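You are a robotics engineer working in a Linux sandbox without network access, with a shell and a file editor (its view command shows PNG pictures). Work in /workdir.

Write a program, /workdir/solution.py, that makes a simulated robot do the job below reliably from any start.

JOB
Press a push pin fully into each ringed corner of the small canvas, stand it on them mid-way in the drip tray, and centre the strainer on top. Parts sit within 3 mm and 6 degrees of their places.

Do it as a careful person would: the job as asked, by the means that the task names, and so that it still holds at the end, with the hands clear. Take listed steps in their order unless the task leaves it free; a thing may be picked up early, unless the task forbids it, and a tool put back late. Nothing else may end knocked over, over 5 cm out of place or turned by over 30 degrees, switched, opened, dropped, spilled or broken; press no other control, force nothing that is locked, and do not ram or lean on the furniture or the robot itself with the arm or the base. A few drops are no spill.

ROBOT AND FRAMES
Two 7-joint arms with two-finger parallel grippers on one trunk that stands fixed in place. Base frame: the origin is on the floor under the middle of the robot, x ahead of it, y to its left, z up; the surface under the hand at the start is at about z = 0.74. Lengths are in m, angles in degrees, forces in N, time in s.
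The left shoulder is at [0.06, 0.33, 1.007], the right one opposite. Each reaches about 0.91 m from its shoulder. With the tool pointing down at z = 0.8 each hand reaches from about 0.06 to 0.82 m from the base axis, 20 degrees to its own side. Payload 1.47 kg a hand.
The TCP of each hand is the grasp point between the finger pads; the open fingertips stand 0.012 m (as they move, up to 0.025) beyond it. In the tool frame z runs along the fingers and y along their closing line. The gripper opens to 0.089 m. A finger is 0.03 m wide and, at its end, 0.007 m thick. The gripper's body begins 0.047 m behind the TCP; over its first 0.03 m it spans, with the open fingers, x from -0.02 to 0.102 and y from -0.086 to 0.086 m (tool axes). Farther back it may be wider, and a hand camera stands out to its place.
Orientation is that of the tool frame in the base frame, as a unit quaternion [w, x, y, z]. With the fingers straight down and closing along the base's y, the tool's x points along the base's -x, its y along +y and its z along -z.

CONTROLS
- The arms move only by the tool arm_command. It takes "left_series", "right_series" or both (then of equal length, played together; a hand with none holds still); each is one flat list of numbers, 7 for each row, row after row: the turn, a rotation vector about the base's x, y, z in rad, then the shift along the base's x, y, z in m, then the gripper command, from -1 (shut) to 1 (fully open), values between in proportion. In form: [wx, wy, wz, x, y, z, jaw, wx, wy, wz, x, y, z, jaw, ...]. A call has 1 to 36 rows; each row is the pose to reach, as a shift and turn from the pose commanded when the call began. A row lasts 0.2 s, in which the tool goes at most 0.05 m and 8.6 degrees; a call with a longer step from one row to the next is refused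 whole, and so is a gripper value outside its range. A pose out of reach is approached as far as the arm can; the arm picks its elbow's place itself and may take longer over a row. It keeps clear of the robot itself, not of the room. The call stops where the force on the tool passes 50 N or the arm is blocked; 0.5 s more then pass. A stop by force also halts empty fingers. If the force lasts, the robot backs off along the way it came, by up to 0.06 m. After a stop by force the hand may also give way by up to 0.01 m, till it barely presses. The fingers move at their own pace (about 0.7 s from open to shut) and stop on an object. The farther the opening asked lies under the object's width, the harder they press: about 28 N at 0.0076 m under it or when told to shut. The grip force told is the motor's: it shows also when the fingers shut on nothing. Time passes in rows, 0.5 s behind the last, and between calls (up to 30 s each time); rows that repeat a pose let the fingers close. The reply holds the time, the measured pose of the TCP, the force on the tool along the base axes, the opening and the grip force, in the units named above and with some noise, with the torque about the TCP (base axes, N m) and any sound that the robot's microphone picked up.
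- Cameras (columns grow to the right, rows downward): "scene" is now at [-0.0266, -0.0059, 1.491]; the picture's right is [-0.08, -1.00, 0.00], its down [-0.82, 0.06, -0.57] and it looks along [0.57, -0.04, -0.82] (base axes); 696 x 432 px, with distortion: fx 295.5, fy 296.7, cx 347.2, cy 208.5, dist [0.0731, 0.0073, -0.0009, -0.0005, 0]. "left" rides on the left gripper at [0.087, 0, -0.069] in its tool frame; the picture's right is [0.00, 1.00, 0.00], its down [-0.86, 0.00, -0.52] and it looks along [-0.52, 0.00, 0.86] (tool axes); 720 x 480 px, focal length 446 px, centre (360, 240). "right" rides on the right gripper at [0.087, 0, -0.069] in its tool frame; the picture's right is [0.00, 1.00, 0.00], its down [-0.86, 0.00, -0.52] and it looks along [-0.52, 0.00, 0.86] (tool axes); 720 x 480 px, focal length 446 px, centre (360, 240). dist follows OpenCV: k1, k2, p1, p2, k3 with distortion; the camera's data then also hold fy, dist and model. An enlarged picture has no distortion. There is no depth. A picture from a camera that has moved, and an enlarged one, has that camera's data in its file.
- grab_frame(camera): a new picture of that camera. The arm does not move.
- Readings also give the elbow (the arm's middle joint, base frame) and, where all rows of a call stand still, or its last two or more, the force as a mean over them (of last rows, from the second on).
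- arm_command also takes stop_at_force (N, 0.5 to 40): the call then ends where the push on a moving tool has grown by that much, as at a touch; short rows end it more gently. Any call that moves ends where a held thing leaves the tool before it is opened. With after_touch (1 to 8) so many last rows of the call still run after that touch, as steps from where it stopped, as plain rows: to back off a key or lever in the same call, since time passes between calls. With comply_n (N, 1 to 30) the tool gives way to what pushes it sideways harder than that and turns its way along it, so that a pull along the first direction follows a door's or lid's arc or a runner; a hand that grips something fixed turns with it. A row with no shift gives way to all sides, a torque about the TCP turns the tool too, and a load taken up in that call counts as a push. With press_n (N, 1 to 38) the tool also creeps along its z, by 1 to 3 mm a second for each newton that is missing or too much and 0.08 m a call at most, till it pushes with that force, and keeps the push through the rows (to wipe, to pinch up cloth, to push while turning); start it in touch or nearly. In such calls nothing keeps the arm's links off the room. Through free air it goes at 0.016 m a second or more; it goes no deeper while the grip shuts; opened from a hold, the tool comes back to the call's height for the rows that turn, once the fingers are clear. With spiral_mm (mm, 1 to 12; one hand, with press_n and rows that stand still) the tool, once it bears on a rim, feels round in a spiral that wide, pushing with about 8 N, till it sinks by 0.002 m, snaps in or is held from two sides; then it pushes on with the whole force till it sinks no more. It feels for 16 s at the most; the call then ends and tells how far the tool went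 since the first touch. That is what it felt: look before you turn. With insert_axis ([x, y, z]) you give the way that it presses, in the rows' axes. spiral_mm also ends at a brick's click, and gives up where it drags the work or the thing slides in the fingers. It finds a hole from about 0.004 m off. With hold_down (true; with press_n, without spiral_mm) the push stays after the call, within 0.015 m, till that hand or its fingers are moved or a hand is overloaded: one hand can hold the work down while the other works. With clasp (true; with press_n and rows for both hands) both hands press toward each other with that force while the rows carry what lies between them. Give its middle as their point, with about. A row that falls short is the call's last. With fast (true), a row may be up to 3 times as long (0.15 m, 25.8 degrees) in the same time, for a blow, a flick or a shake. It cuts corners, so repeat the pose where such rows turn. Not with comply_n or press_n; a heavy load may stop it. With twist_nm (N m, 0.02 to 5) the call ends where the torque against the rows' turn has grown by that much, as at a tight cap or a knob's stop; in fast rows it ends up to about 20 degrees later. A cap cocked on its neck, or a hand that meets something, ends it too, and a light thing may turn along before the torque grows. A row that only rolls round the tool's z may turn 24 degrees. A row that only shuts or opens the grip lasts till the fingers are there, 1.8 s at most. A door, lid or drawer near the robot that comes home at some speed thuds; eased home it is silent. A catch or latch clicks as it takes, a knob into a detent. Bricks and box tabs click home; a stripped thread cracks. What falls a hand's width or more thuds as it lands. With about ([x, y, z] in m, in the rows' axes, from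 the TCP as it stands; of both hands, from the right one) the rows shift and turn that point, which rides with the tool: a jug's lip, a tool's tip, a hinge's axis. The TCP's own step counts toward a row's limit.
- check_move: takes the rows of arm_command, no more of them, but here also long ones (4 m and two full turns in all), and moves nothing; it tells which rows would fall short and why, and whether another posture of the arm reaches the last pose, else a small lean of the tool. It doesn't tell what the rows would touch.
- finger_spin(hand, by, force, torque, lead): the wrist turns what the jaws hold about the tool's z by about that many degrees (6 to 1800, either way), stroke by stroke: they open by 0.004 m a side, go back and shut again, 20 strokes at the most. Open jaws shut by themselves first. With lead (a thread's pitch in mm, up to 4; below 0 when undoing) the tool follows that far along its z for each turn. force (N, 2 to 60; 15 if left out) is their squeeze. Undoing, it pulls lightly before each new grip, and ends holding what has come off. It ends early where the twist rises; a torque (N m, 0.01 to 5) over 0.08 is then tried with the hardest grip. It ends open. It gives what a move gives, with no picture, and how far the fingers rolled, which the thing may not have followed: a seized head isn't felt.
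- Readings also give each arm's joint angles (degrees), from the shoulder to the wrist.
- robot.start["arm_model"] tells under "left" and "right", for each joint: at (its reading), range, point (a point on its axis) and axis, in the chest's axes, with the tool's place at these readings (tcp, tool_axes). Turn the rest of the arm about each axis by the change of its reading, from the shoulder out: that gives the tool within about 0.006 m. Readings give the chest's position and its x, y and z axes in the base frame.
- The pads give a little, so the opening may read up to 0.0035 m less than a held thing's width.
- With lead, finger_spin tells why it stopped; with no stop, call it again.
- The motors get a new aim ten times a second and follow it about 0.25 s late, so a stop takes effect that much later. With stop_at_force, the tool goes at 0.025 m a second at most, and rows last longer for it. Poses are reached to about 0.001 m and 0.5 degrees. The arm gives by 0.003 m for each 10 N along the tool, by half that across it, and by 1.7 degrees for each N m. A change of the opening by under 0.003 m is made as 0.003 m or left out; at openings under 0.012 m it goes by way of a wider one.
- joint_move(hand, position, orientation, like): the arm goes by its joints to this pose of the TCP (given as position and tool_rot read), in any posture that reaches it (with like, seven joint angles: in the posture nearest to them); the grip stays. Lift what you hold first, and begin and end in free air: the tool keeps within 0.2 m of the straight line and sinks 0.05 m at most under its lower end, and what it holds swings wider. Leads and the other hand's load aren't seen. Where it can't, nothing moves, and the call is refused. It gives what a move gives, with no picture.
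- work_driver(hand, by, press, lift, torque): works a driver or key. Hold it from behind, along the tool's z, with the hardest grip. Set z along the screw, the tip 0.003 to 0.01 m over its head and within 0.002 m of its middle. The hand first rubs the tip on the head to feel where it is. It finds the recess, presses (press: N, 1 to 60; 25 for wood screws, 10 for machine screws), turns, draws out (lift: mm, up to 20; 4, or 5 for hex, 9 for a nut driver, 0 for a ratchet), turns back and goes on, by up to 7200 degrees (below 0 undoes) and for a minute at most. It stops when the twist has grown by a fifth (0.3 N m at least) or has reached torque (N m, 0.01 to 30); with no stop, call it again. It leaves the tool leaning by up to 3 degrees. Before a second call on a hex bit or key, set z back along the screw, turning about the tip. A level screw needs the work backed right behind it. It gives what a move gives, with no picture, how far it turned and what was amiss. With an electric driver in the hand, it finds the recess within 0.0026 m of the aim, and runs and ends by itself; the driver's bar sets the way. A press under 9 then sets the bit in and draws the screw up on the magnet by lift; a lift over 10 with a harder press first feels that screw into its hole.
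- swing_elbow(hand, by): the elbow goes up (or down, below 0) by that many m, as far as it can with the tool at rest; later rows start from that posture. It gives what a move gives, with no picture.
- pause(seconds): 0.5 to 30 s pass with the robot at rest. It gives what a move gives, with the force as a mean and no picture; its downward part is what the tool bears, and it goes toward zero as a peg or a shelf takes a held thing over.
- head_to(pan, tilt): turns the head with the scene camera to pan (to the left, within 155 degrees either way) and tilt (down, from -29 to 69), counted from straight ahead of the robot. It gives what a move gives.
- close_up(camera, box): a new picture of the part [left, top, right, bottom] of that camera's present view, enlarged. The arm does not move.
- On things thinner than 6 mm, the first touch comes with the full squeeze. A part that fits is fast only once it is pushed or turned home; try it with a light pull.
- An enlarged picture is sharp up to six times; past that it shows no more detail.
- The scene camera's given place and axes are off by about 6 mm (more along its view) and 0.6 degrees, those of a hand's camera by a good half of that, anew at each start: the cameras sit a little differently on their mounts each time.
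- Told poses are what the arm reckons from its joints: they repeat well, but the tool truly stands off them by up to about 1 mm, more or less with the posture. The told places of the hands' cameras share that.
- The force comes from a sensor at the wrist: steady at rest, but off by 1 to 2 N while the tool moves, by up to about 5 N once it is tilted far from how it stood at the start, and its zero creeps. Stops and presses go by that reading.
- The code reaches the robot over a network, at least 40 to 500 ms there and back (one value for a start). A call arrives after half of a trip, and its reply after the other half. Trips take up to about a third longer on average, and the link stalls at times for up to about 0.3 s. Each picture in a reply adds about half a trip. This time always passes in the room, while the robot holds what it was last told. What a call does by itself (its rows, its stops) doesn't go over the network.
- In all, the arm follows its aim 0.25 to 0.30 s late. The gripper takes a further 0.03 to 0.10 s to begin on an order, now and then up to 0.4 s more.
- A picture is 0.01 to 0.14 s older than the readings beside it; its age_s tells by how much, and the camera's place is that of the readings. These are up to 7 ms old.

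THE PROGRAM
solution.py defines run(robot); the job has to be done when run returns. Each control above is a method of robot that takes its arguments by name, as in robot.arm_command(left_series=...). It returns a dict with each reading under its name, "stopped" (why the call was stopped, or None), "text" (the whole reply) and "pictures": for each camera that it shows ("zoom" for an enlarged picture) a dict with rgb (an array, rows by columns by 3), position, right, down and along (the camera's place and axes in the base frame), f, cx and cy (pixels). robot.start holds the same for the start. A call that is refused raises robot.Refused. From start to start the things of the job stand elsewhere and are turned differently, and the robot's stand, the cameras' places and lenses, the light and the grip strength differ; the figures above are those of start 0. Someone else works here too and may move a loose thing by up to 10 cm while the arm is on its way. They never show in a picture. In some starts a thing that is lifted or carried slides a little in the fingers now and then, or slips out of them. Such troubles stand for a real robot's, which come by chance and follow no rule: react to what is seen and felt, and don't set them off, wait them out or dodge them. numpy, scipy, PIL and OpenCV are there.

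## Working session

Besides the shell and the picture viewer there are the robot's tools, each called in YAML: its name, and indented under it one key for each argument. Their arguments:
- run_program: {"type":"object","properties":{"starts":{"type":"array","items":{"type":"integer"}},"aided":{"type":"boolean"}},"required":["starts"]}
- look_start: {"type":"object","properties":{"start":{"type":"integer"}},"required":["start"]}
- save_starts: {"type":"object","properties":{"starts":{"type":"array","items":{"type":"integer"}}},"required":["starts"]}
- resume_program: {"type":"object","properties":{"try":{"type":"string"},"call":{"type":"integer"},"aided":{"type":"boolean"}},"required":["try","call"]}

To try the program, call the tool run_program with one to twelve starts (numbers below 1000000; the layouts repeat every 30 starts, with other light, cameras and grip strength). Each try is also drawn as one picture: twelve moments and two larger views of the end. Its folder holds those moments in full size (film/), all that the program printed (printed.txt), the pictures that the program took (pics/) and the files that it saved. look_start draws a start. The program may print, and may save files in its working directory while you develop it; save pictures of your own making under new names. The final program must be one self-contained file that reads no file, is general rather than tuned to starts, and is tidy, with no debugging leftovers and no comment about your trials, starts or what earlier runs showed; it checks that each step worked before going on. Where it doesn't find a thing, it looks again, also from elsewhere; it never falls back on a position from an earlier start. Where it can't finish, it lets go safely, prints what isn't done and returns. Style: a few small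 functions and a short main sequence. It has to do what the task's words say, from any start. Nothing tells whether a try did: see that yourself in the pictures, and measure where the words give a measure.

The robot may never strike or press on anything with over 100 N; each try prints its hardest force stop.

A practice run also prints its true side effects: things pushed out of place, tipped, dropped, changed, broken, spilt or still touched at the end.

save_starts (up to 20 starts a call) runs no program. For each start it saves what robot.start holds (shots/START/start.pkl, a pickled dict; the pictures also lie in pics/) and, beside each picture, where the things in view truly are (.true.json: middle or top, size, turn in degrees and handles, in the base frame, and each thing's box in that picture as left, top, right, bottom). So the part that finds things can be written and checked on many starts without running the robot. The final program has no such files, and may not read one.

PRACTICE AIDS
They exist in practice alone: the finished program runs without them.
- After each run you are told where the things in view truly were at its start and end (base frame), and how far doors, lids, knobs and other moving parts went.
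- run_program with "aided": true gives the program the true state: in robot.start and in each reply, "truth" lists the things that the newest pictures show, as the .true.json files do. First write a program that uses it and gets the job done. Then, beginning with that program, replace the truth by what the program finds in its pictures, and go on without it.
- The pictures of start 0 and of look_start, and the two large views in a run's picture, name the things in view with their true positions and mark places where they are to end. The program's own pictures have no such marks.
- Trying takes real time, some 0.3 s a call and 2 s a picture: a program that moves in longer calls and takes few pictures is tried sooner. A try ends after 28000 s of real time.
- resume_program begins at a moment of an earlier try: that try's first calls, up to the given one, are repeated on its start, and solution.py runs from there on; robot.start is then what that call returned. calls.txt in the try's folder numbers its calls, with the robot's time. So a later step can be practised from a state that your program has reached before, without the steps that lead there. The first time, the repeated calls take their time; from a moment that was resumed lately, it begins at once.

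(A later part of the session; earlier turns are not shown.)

```bash
cd /workdir; ls; wc -l src/*.py dev/*.py; cat src/10_head.py src/20_robot.py
```

```text
dev
pics
runs
shots
solution.py
src
start0
   119 src/10_head.py
   210 src/20_robot.py
   215 src/30_vision.py
   164 src/35_pinvision.py
    48 src/37_held.py
    98 src/40_room.py
   185 src/45_worker.py
    68 src/50_grasp.py
   315 src/60_pins.py
   166 src/70_canvas.py
    74 src/75_centre.py
    83 src/80_strainer.py
    42 src/90_main.py
    71 dev/base.py
    18 dev/dbg.py
    27 dev/e1.py
    42 dev/e2.py
    18 dev/e3.py
    91 dev/e4.py
    17 dev/e5.py
     8 dev/f1.py
    11 dev/f2.py
     6 dev/f3.py
    23 dev/lib.py
    22 dev/meas1.py
    10 dev/mont.py
    65 dev/note.py
    15 dev/ov.py
     8 dev/ov2.py
    13 dev/ov3.py
    11 dev/t1.py
    10 dev/t10.py
    22 dev/t11.py
    25 dev/t12.py
    10 dev/t2.py
    36 dev/t3.py
    10 dev/t4.py
    41 dev/t5.py
    13 dev/t6.py
    45 dev/t7.py
    13 dev/t8.py
    31 dev/t9.py
  2519 total
"""Press four push pins into a canvas, stand it in the drip tray and put the strainer on top."""
from dataclasses import dataclass, field

import cv2
import numpy as np
from scipy import ndimage
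from scipy.optimize import least_squares
from scipy.spatial.transform import Rotation

HANDS = ("left", "right")
SIDE = {"left": 1.0, "right": -1.0}
SHOULDER = {hand: np.array([0.06, 0.33 * SIDE[hand], 1.007]) for hand in HANDS}
CAMERA_IN_TOOL = np.array([0.087, 0.0, -0.069])
CAMERA_TILT = 31.2
FULL_OPENING = 0.089
FINGER_HALF, FINGER_THICK, TIP = 0.0155, 0.007, 0.025
PLAY, APPROACH, HOVER, PRESS_STEP = 0.004, 0.06, 0.03, 0.0015
MAX_LEAN = 33
MAX_STRETCH = 0.643
MAX_ELBOW_Y = 0.44
UP = np.array([0.0, 0.0, 1.0])

TABLE = 0.74
CANVAS_HALF, CANVAS_THICK, FABRIC, OPENING_HALF, RING_OFFSET = 0.075, 0.017, 0.002, 0.0485, 0.062
TRAY_HALF, TRAY_HEIGHT, TRAY_FLOOR, TRAY_WALL = 0.105, 0.014, 0.004, 0.006
CORK_HALF, CORK_HEIGHT = (0.075, 0.022), 0.020
STRAINER_RADIUS, STRAINER_BOWL, STRAINER_RIM, STRAINER_HEIGHT, KNOB = 0.029, 0.0245, 0.0203, 0.034, 0.012
LEAFLET_HALF, LEAFLET_DEPTH, LEAFLET_HEIGHT = 0.21, 0.19, 0.265
PIN_LENGTH, PIN_RADIUS, NEEDLE = 0.020, 0.0075, 0.009
FRONT = TABLE + TRAY_FLOOR + PIN_LENGTH + CANVAS_THICK
# Collar, waist and head of a pin: from, to (along the needle, from its root) and radius.
PIN_PARTS = ((-0.003, 0.0, 0.0075), (-0.017, -0.003, 0.0052), (-0.020, -0.017, 0.007))
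WORK_MIDDLE, WORK_HALF = np.array([0.57, 0.0, TABLE]), 0.36
# Rounds of looking over the table: how the cameras are turned, and where each looks.
SURVEYS = ((0, {"right": [(0.42, -0.06), (0.68, -0.16)], "left": [(0.68, 0.08), (0.45, 0.16)]}),
           (40, {"right": [(0.55, -0.25), (0.75, -0.05)], "left": [(0.55, 0.05)]}))
CORNERS = np.array([[1, 1, 0], [-1, 1, 0], [-1, -1, 0], [1, -1, 0]])


class Trouble(Exception):
    """A step did not work out."""


# ---------------------------------------------------------------- geometry

def unit(v):
    return np.asarray(v, float) / np.linalg.norm(v, axis=-1, keepdims=True)


def turn(axis, degrees):
    return Rotation.from_rotvec(unit(axis) * np.radians(degrees)).as_matrix()


def level(degrees):
    """The horizontal unit vector with this heading."""
    radians = np.radians(degrees)
    return np.stack([np.cos(radians), np.sin(radians), 0 * radians], -1)


def heading(v):
    return np.degrees(np.arctan2(v[1], v[0]))


def angle(a, b):
    return np.degrees(np.arccos(np.clip(unit(a) @ unit(b), -1, 1)))


def wrap(degrees, period=360):
    return (degrees + period / 2) % period - period / 2


def at_height(p, z):
    return np.array([p[0], p[1], z])


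def swing(a, b):
    """The shortest rotation that takes direction a to direction b."""
    axis = np.cross(a, b)
    return turn(axis, angle(a, b)) if np.linalg.norm(axis) > 1e-9 else np.eye(3)


def frame(z, x):
    """Axes with this z and with x as near to the given one as can be."""
    z = unit(z)
    y = unit(np.cross(z, x))
    return np.column_stack([np.cross(y, z), y, z])


def square_to(z):
    """Any axes with this z."""
    return frame(z, level(0) if abs(z[2]) > 0.95 else UP)


def grid(*ranges, step):
    """Points that fill a box, at most `step` apart."""
    ticks = [np.linspace(a, b, int(np.ceil(abs(b - a) / step - 1e-6)) + 1) for a, b in ranges]
    return np.stack(np.meshgrid(*ticks), -1).reshape(-1, len(ranges))


def pointing(camera_heading, lean=0.0):
    """Tool axes: fingers down, leaning by `lean` toward the side where the camera stands out."""
    out = level(camera_heading)
    return frame(np.sin(np.radians(lean)) * out - np.cos(np.radians(lean)) * UP, out + 1e-3 * lean * UP)


def other(hand):
    return HANDS[1 - HANDS.index(hand)]


def bearing(hand, p):
    return heading(p - SHOULDER[hand])


def stretch(hand, p, axes):
    """How far the wrist is from the shoulder at this pose; the arm is straight at 0.649 m."""
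    back = SHOULDER[hand] - (p - 0.247 * axes[:, 2])
    along = back @ axes[:, 2]
    return np.hypot(along, np.linalg.norm(back - along * axes[:, 2]) - 0.076)


# ---------------------------------------------------------------- the robot

class View:
    """A picture with its camera's place and axes (right, down, along)."""

    def __init__(self, picture, correction=np.zeros(6)):
        self.picture = picture
        self.rgb = picture["rgb"].astype(np.float32)
        axes = Rotation.from_matrix(np.column_stack([picture[k] for k in ("right", "down", "along")]))
        self.place = picture["position"] + axes.apply(correction[:3])
        self.axes = (axes * Rotation.from_rotvec(correction[3:])).as_matrix()
        self.focal = picture["f"]
        self.centre = np.array([picture["cx"], picture["cy"]]) - 0.5

    def pixel(self, points):
        local = (points - self.place) @ self.axes
        return self.centre + self.focal * local[..., :2] / np.maximum(local[..., 2:], 1e-3)

    def ray(self, pixels):
        flat = (np.asarray(pixels, float) - self.centre) / self.focal
        return flat @ self.axes[:, :2].T + self.axes[:, 2]

    def on_level(self, pixels, z):
        ray = self.ray(pixels)
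        return self.place + ray * (z - self.place[2]) / ray[..., 2:]

    def past_fingers(self):
        """The picture with NaN where the open fingers may hide the scene."""
        if self.focal > 600:
            return self.rgb
        rows, columns = np.indices(self.rgb.shape[:2])
        across = np.abs(columns - self.centre[0]) / self.focal
        hidden = ((rows - self.centre[1]) / self.focal > 0.12) & (across > 0.3)
        dark = cv2.dilate((self.rgb.max(2) < 62).astype(np.uint8), np.ones((7, 7))) > 0
        return np.where((hidden & dark)[..., None], np.float32(np.nan), self.rgb)

    def sample(self, image, points):
        """The image's values where these points are seen; NaN outside of the picture."""
        u, v = np.moveaxis(self.pixel(points).astype(np.float32), -1, 0)
        return cv2.remap(image, u, v, cv2.INTER_LINEAR, borderValue=(np.nan,) * 3)


class Arm:
    """Kinematics of one arm, from the model that the robot gives."""

    def __init__(self, hand, start):
        model = start["arm_model"][hand]
        self.hand = hand
        self.zero = np.array(model["at"])
        self.limits = np.array(model["range"]).T + [[6], [-6]]
        self.points = np.array(model["point"] + [model["tcp"]]) + start["chest position"]
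        self.joint_axes = unit(model["axis"])
        self.tool = Rotation.from_matrix(np.array(model["tool_axes"]).T).as_matrix()

    def chain(self, joints):
        """The joints' places with the TCP last, the joints' axes, and the tool's axes."""
        turns = Rotation.from_rotvec(self.joint_axes * np.radians(joints - self.zero)[:, None]).as_matrix()
        points, axes, total = [self.points[0]], [], np.eye(3)
        for k in range(7):
            axes.append(total @ self.joint_axes[k])
            total = total @ turns[k]
            points.append(points[-1] + total @ (self.points[k + 1] - self.points[k]))
        return np.array(points), np.array(axes), total @ self.tool

    def solve(self, p, tool):
        """Joint angles for this pose with the elbow upright and the wrist bent, or None."""
        if stretch(self.hand, p, tool) > MAX_STRETCH:
            return None
        toward = bearing(self.hand, p - 0.247 * tool[:, 2])
        twist = wrap(heading(swing(tool[:, 2], -UP) @ tool[:, 0]) - toward)
        joints = np.array([-SIDE[self.hand] * toward, 10, 0, 100, 0, 70, SIDE[self.hand] * twist])
        for step in range(40):
            points, axes, now = self.chain(joints)
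            error = np.r_[p - points[-1], 0.3 * Rotation.from_matrix(tool @ now.T).as_rotvec()]
            if step > 5 and np.abs(error).max() < 3e-4:
                sound = joints[5] > 15 and joints[3] < 168 and abs(points[3, 1]) < MAX_ELBOW_Y
                return joints if sound else None
            jacobian = np.vstack([np.cross(axes, points[-1] - points[:7]).T, 0.3 * axes.T])
            wanted = np.radians(np.clip(joints, *self.limits) - joints)
            firmness = np.where(np.abs(joints - self.limits).min(0) < 0.01, 3.0, 0.004)
            wanted[2], firmness[2] = -np.radians(joints[2]), 0.008
            change = np.linalg.lstsq(np.vstack([jacobian, np.diag(firmness)]),
                                     np.r_[error, firmness * wanted], rcond=None)[0]
            joints = np.clip(joints + np.degrees(change) / max(1, np.abs(change).max() / 0.4), *self.limits)
        return None


class Body:
    """Absolute motions, grips and pictures on top of the robot's controls."""

    def __init__(self, robot):
        self.robot = robot
        self.told = dict(robot.start)
        self.arms = {hand: Arm(hand, robot.start) for hand in HANDS}
        self.opening = {hand: FULL_OPENING for hand in HANDS}
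        self.correction = {hand: np.zeros(6) for hand in HANDS}

    def call(self, control, **arguments):
        reply = getattr(self.robot, control)(**arguments)
        self.told.update(reply)
        return reply

    def pose(self, hand):
        w, x, y, z = self.told[hand + "_tool_rot"]
        return np.array(self.told[hand + "_position"]), Rotation.from_quat([x, y, z, w]).as_matrix()

    def width(self, hand):
        return self.told[hand + "_gripper_width"]

    def joints(self, hand):
        return np.array(self.told[hand + "_joint angles"])

    def force(self, hand):
        return np.array(self.told[hand + "_contact_force"])

    def play(self, paths, **options):
        """Follows {hand: [(place, axes, opening), ...]}; returns why it stopped, if it did."""
        length = max(map(len, paths.values()))
        for first in range(0, length, 36):
            series = {}
            for hand, path in paths.items():
                p0, axes0 = self.pose(hand)
                rows = []
                for p, axes, opening in (path + path[-1:] * length)[first:min(first + 36, length)]:
                    rows += [*Rotation.from_matrix(axes @ axes0.T).as_rotvec(), *(p - p0),
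                             2 * opening / FULL_OPENING - 1]
                    self.opening[hand] = opening
                series[hand + "_series"] = [float(value) for value in rows]
            stopped = self.call("arm_command", **series, **options)["stopped"]
            if stopped:
                return stopped
        return None

    def line(self, hand, p, axes=None, speed=0.15):
        """The straight path to this pose."""
        p0, axes0 = self.pose(hand)
        spin = Rotation.from_matrix((axes0 if axes is None else axes) @ axes0.T).as_rotvec()
        steps = int(max(np.linalg.norm(p - p0) / (0.2 * speed), np.degrees(np.linalg.norm(spin)) / 7)) + 1
        return [(p0 + s * (p - p0), Rotation.from_rotvec(s * spin).as_matrix() @ axes0, self.opening[hand])
                for s in np.arange(1, steps + 1) / steps]

    def go(self, hand, p, axes=None, speed=0.15):
        """A short straight move, checked for arrival."""
        axes = self.pose(hand)[1] if axes is None else axes
        for _ in range(3):
            stopped = self.play({hand: self.line(hand, p, axes, speed)})
            if self.is_at(hand, p, axes):
                return
            if stopped:
                break
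        raise Trouble(f"the {hand} hand did not get to its place ({stopped or 'out of reach'})")

    def settle(self, hand, p, axes):
        """Takes out what is left of the error after a move."""
        for _ in range(3):
            if np.linalg.norm(self.pose(hand)[0] - p) > 0.0006:
                self.play({hand: [(p, axes, self.opening[hand])]})

    def by_joints(self, hand, joints):
        """A move through free air to this posture, in legs that turn no joint very far."""
        legs = int(np.abs(joints - self.joints(hand)).max() / 130) + 1
        for posture in np.linspace(self.joints(hand), joints, legs + 1)[1:]:
            points, _, axes = self.arms[hand].chain(posture)
            x, y, z, w = Rotation.from_matrix(axes).as_quat()
            self.call("joint_move", hand=hand, position=points[-1].tolist(), orientation=[w, x, y, z],
                      like=posture.tolist())

    def is_at(self, hand, p, axes):
        now, now_axes = self.pose(hand)
        return (np.linalg.norm(now - p) < 0.002
                and Rotation.from_matrix(axes @ now_axes.T).magnitude() < np.radians(1.2))

    def shift(self, hand, by, speed=0.1):
        self.go(hand, self.pose(hand)[0] + by, speed=speed)

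    def feel(self, hand, p, force=4.0, speed=0.025):
        """Moves straight toward a place until the push has grown by this force; tells how far short it is."""
        stopped = self.play({hand: self.line(hand, p, speed=speed)}, stop_at_force=force)
        return np.linalg.norm(self.pose(hand)[0] - p) if stopped else 0.0

    def grip(self, hand, opening):
        self.play({hand: [(*self.pose(hand), opening)] * 2})
        return self.width(hand)

    def look(self, hand, at=None, zoom=6.0):
        """A picture from this hand's camera; with `at`, enlarged around that point."""
        if at is None:
            picture = self.call("grab_frame", camera=hand)["pictures"][hand]
        else:
            p, axes = self.pose(hand)
            tilt = np.radians(CAMERA_TILT)
            along = axes @ [-np.sin(tilt), 0, np.cos(tilt)]
            wide = View(dict(rgb=np.zeros(0), position=p + axes @ CAMERA_IN_TOOL, along=along,
                             right=axes[:, 1], down=np.cross(along, axes[:, 1]),
                             **{k: self.robot.start["pictures"][hand][k] for k in ("f", "cx", "cy")}),
                        self.correction[hand])
            size = np.array(self.robot.start["pictures"][hand]["rgb"].shape[1::-1])
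            half = size / 2 / zoom
            middle = np.clip(wide.pixel(at), half, size - half)
            box = [int(round(value)) for value in (*(middle - half), *(middle + half))]
            picture = self.call("close_up", camera=hand, box=box)["pictures"]["zoom"]
        return View(picture, self.correction[hand])


def camera_pose(target, distance, camera_heading, lean=CAMERA_TILT):
    """The tool's pose at which its camera looks at the target from this distance."""
    axes = pointing(camera_heading, lean)
    along = pointing(camera_heading, lean - CAMERA_TILT)[:, 2]
    return target - distance * along - axes @ CAMERA_IN_TOOL, axes
```

```bash
cd /workdir; cat src/40_room.py src/45_worker.py
```

```text
# ---------------------------------------------------------------- what is in the way

def pad_outline():
    """Points round a finger's pad, in the tool's x-z plane."""
    radius = 0.004
    corner = [FINGER_HALF - radius, 0, TIP - radius] + radius * level(np.arange(0, 91, 30.0))[:, [0, 2, 1]]
    half = np.vstack([corner, grid((FINGER_HALF, FINGER_HALF), (0, 0), (-0.015, 0.016), step=0.006),
                      grid((0.002, 0.007), (0, 0), (TIP, TIP), step=0.005)])
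    return np.vstack([half, half * [-1, 1, 1]])


def tip_at(opening):
    """How far the fingertips stand beyond the TCP."""
    return TIP - 3.8 * max(0, opening - 0.03) ** 2


def finger_points(opening):
    """Points on the fingers' ends, in the tool frame."""
    finger = np.vstack([pad_outline(), pad_outline() + [0, FINGER_THICK, 0],
                        grid((-0.008, 0.008), (0.0135, 0.0135), (-0.015, 0.017), step=0.008)])
    finger += [0, opening / 2, tip_at(opening) - TIP]
    return np.vstack([finger, finger * [1, -1, 1]])


def hand_points(opening):
    """Points on the whole hand with its camera, in the tool frame."""
    knuckle = 0.055 + 0.35 * opening
    link = np.linspace([0, opening / 2 + 0.02, -0.012], [0, knuckle, -0.04], 5)
    links = np.vstack([link * [1, y, 1] + [x, 0, 0] for x in (-0.015, 0.015) for y in (-1, 1)])
    return np.vstack([finger_points(opening), links,
                      grid((-0.02, 0.02), (-knuckle, knuckle), (-0.06, -0.045), step=0.02),
                      grid((-0.056, 0.04), (-0.05, 0.05), (-0.12, -0.08), step=0.04),
                      grid((0.072, 0.106), (-0.014, 0.014), (-0.1, -0.06), step=0.02)])


def beside_or_above(sideways, upward):
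    """The distance from a thing that stands on the table, given those from its outline and its top."""
    return np.where((sideways > 0) & (upward > 0), np.hypot(sideways, upward), np.maximum(sideways, upward))


def outside_box(local, half, corner=0.0):
    """The horizontal distance from a rectangle's outline; below zero inside."""
    over = np.abs(local[..., :2]) - half + corner
    return beside_or_above(over[..., 0], over[..., 1]) - corner


@dataclass
class Room:
    """Where the things were last seen."""
    canvas: Spot = None
    tray: Spot = None
    strainer: Spot = None
    cork: Spot = None
    leaflet: Spot = None
    front: Spot = None
    loose: list = field(default_factory=list)
    filled: set = field(default_factory=set)

    def seated(self):
        return [Pin(ring_places(self.canvas)[k], -UP) for k in self.filled if self.canvas]

    def floor(self, points):
        """The height of the surface that a pin would lie on."""
        height = np.full(np.shape(points)[:-1], TABLE)
        for spot, half, thick in ((self.tray, TRAY_HALF, TRAY_FLOOR), (self.canvas, CANVAS_HALF, FABRIC)):
            if spot:
                height = np.maximum(height, TABLE + thick * (outside_box(spot.local(points), half) < 0))
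        return height

    def gap(self, points, pins=()):
        """How far these points are from everything that stands on the table."""
        gaps = [np.full(np.shape(points)[:-1], 1.0)]
        if self.tray:
            rim = np.abs(outside_box(self.tray.local(points), TRAY_HALF, 0.014) + TRAY_WALL / 2) - TRAY_WALL / 2
            gaps.append(beside_or_above(rim, points[..., 2] - TABLE - TRAY_HEIGHT))
        if self.canvas:
            local = self.canvas.local(points)
            bars = np.maximum(outside_box(local, CANVAS_HALF), -outside_box(local, OPENING_HALF))
            gaps.append(beside_or_above(bars, local[..., 2]))
        for spot, half in ((self.cork, CORK_HALF), (self.front, CANVAS_HALF)):
            if spot:
                local = spot.local(points)
                gaps.append(beside_or_above(outside_box(local, half), local[..., 2]))
        if self.strainer:
            local = self.strainer.local(points)
            gaps.append(beside_or_above(np.hypot(local[..., 0], local[..., 1]) - STRAINER_RADIUS,
                                        local[..., 2] - STRAINER_HEIGHT + STRAINER_RIM))
        if self.leaflet:
            u, v, w = np.moveaxis(self.leaflet.local(points), -1, 0)
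            before = (w * LEAFLET_DEPTH - v * LEAFLET_HEIGHT) / np.hypot(LEAFLET_DEPTH, LEAFLET_HEIGHT)
            gaps.append(np.maximum.reduce([before, np.abs(u) - LEAFLET_HALF, w - LEAFLET_HEIGHT]) - 0.004)
        for pin in [*pins, *self.seated()]:
            along = (points - pin.middle) @ pin.axis
            across = np.linalg.norm(points - pin.middle - along[..., None] * pin.axis, axis=-1)
            gaps.append(beside_or_above(across - PIN_RADIUS, np.abs(along) - PIN_LENGTH / 2))
        return np.min(gaps, 0)


# ---------------------------------------------------------------- moving and looking among the things

NOTHING = np.zeros((0, 3))
PARKING = {hand: (np.array([0.3, 0.35 * SIDE[hand], 1.08]), pointing(0)) for hand in HANDS}


class Worker(Body):
    """The robot together with what it knows of the room."""

    def __init__(self, robot):
        super().__init__(robot)
        self.room = Room()
        self.load = {hand: NOTHING for hand in HANDS}

    def spheres(self, hand, joints):
        """Middles and radii of balls that cover the arm from the elbow on."""
        points, _, axes = self.arms[hand].chain(joints)
        body = np.vstack([np.outer([-0.25, -0.18, -0.1, -0.05, 0.005], UP), CAMERA_IN_TOOL, self.load[hand]])
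        return (np.vstack([np.linspace(points[3], points[5], 6), points[-1] + body @ axes.T]),
                np.r_[[0.06] * 6, 0.055, 0.05, 0.06, 0.06, 0.025, 0.035, [0.005] * len(self.load[hand])])

    def arm_clearance(self, hand, joints):
        """How far forearm and wrist stay from the things."""
        middles, radii = self.spheres(hand, joints)
        return (np.minimum(self.room.gap(middles), middles[:, 2] - TABLE - CORK_HEIGHT) - radii)[:8].min()

    def clearance(self, hand, joints):
        """How far the arm in this posture, with its load, stays from the things and from the other arm."""
        points, _, axes = self.arms[hand].chain(joints)
        outer = points[-1] + np.vstack([hand_points(self.opening[hand]), self.load[hand]]) @ axes.T
        middles, radii = self.spheres(hand, joints)
        others, other_radii = self.spheres(other(hand), self.joints(other(hand)))
        between = np.linalg.norm(middles[:, None] - others, axis=-1) - radii[:, None] - other_radii
        return min(self.room.gap(outer).min(), outer[:, 2].min() - TABLE - CORK_HEIGHT, between.min(),
                   self.arm_clearance(hand, joints))

    def reaches(self, hand, p, axes):
        """Whether the arm can take this pose with room for its wrist."""
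        joints = self.arms[hand].solve(p, axes)
        return joints is not None and self.arm_clearance(hand, joints) > 0.008

    def posture(self, hand, p, axes):
        """Joint angles for a pose in free air, or None."""
        joints = self.arms[hand].solve(p, axes)
        return joints if joints is not None and self.clearance(hand, joints) > 0.012 else None

    def can_work(self, hand, p, axes, back=APPROACH):
        """Whether the hand can come to this pose along its fingers, with room for its body."""
        body = p + hand_points(0.04)[len(finger_points(0.04)):] @ axes.T
        return (min(self.room.gap(body).min(), body[:, 2].min() - TABLE) > 0.004
                and self.reaches(hand, p, axes) and self.posture(hand, p - back * axes[:, 2], axes) is not None)

    def travel(self, hand, p, axes):
        """A long move, by way of raised postures if something is in the way."""
        begin, end = self.joints(hand), self.arms[hand].solve(p, axes)
        if end is None:
            raise Trouble(f"the {hand} hand can't reach its place")
        least = min(0.015, self.clearance(hand, begin) - 0.003, self.clearance(hand, end) - 0.003)
        lift = np.array([0, -18, 0, 0, 0, 0, 0])
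        for route in ([end], [end + lift, end], [begin + lift, end], [begin + lift, end + lift, end],
                      [begin + lift, self.arms[hand].solve(*PARKING[hand]), end + lift, end]):
            steps = [self.joints(hand)] + route
            if all(self.clearance(hand, joints) > least for a, b in zip(steps, route)
                   for joints in np.linspace(a, b, 10)[1:]):
                try:
                    for joints in route:
                        self.by_joints(hand, joints)
                except self.robot.Refused:
                    continue
                return self.is_at(hand, p, axes) or self.go(hand, p, axes)
        raise Trouble(f"the {hand} hand finds no free way")

    def park(self, hand):
        if not self.is_at(hand, *PARKING[hand]):
            self.travel(hand, *PARKING[hand])

    def take_over(self, hand):
        """Clears the table for this hand."""
        self.park(other(hand))

    def view(self, hand, target, distance, stances, zoom=None):
        """A picture of the target from the first stance (heading off the arm's, lean) that can be taken."""
        for off, lean in stances:
            pose = camera_pose(target, distance, bearing(hand, target) + off, lean)
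            if self.posture(hand, *pose) is not None:
                self.travel(hand, *pose)
                if not zoom and 0 < self.opening[hand] < FULL_OPENING:
                    self.grip(hand, FULL_OPENING)
                return self.look(hand, target, zoom) if zoom else self.look(hand)
        raise Trouble(f"the {hand} camera can't get a view")

    def view_from_above(self, hand, target, distance, zoom=None, first=0):
        stances = [(first + off, lean) for lean in (CAMERA_TILT, 45, 60) for off in (0, 30, -30, 60, -60, 90, -90)]
        return self.view(hand, target, distance, stances, zoom)

    def locate(self, shape, near, hand, distance=0.36):
        """Finds a thing that was last seen near here, looking from farther off if need be."""
        self.take_over(hand)
        for height, half, first in ((distance, 0.03, 0), (0.48, 0.16, 0), (0.48, 0.16, 45), (0.48, 0.2, -45)):
            spot = shape.find([self.view_from_above(hand, near, height, first=first)], near, half)
            if spot and height > distance:
                spot = shape.find([self.view_from_above(hand, spot.place, distance)], spot.place, 0.03) or spot
            if spot:
                return spot
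        raise Trouble(f"the {shape.name} is not to be seen")


def nearer_hand(p):
    return min(HANDS, key=lambda hand: np.linalg.norm(p - SHOULDER[hand]) + 0.03 * SIDE[hand])


def check_grip(worker, hand, width, name):
    if abs(worker.width(hand) - width) > 0.004:
        raise Trouble(f"the {hand} hand doesn't hold the {name}")


def back_off(pose, by=APPROACH):
    return pose[0] - by * pose[1][:, 2], pose[1]


def meetings(giver, over, heights):
    """Yields places for the hands to meet at, with axes: z midway between their fingers, x toward the taker."""
    for height in heights:
        for share in (1, 0.75, 0.5, 0.25, 0):
            place = at_height(share * over + (1 - share) * np.array([0.45, 0.0, 0.0]), height)
            for forward in (0, 20, 35):
                for yaw in (0, -20, 20):
                    down = turn(UP, yaw) @ pointing(0, forward)[:, 2]
                    yield place, frame(down, level(yaw - 90 * SIDE[giver]))


def same_way_round(canvas, before):
    """The canvas with its corners numbered as they were before."""
    return Spot(canvas.place, before.yaw + wrap(canvas.yaw - before.yaw, 90)) if before else canvas


def calibrate(worker, hand):
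    """Works out how this hand's camera sits on its mount, from the canvas's rings."""
    worker.take_over(hand)
    for _ in range(3):
        canvas = worker.room.canvas = worker.locate(CANVAS, worker.room.canvas.place, hand)
        sightings = []
        for off, lean in ((0, 5), (90, 35), (-90, 35)):
            view = worker.view(hand, canvas.place, 0.28, [(off * k, lean + more) for k in (1, 0.7, 0.4)
                                                          for more in (0, -15, 15)])
            seen = CANVAS.find([view], canvas.place, 0.02)
            rings = [find_ring(view, ring) for ring in ring_places(same_way_round(seen, canvas))] if seen else []
            sightings += [(view.picture, k, view.pixel(ring)) for k, ring in enumerate(rings) if ring is not None]
        if len(sightings) >= 9:
            correction, misfit = camera_correction(sightings, canvas)
            if misfit < 0.8:
                worker.correction[hand] = correction
                return
    raise Trouble(f"the {hand} camera can't be matched with its hand")


def survey(worker, needed=(CANVAS, TRAY, STRAINER)):
    """Looks over the whole table from above and notes where things are; returns the views."""
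    room, views = worker.room, []
    for first, targets in SURVEYS:
        for hand in HANDS[::-1]:
            worker.take_over(hand)
            views += [worker.view_from_above(hand, np.array([x, y, TABLE]), 0.48, first=first) for x, y in targets[hand]]
        found = {shape.name: shape.find(views, WORK_MIDDLE, WORK_HALF) for shape in (*needed, CORK, LEAFLET)}
        if all(found[shape.name] for shape in needed):
            break
    room.canvas = same_way_round(found[CANVAS.name], room.canvas) if found.get(CANVAS.name) else room.canvas
    room.tray, room.strainer = found.get(TRAY.name) or room.tray, found.get(STRAINER.name) or room.strainer
    room.cork, room.leaflet = found[CORK.name] or room.cork, found[LEAFLET.name] or room.leaflet
    for shape in needed:
        if not found[shape.name]:
            raise Trouble(f"the {shape.name} is not to be seen")
    return views


def loose_places(room, views):
    """Where green things lie that are neither seated in the canvas nor printed on the leaflet."""
    def is_printed(place):
        u, v, _ = room.leaflet.local(place)
        return v > 0.004 and abs(u) < LEAFLET_HALF + 0.1 * (v > 0.05)
    return [place for place in green_places(views, WORK_MIDDLE, WORK_HALF)
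            if not (room.leaflet and is_printed(place))
            and all(np.linalg.norm((place - pin.root)[:2]) > 0.017 for pin in room.seated())]
```

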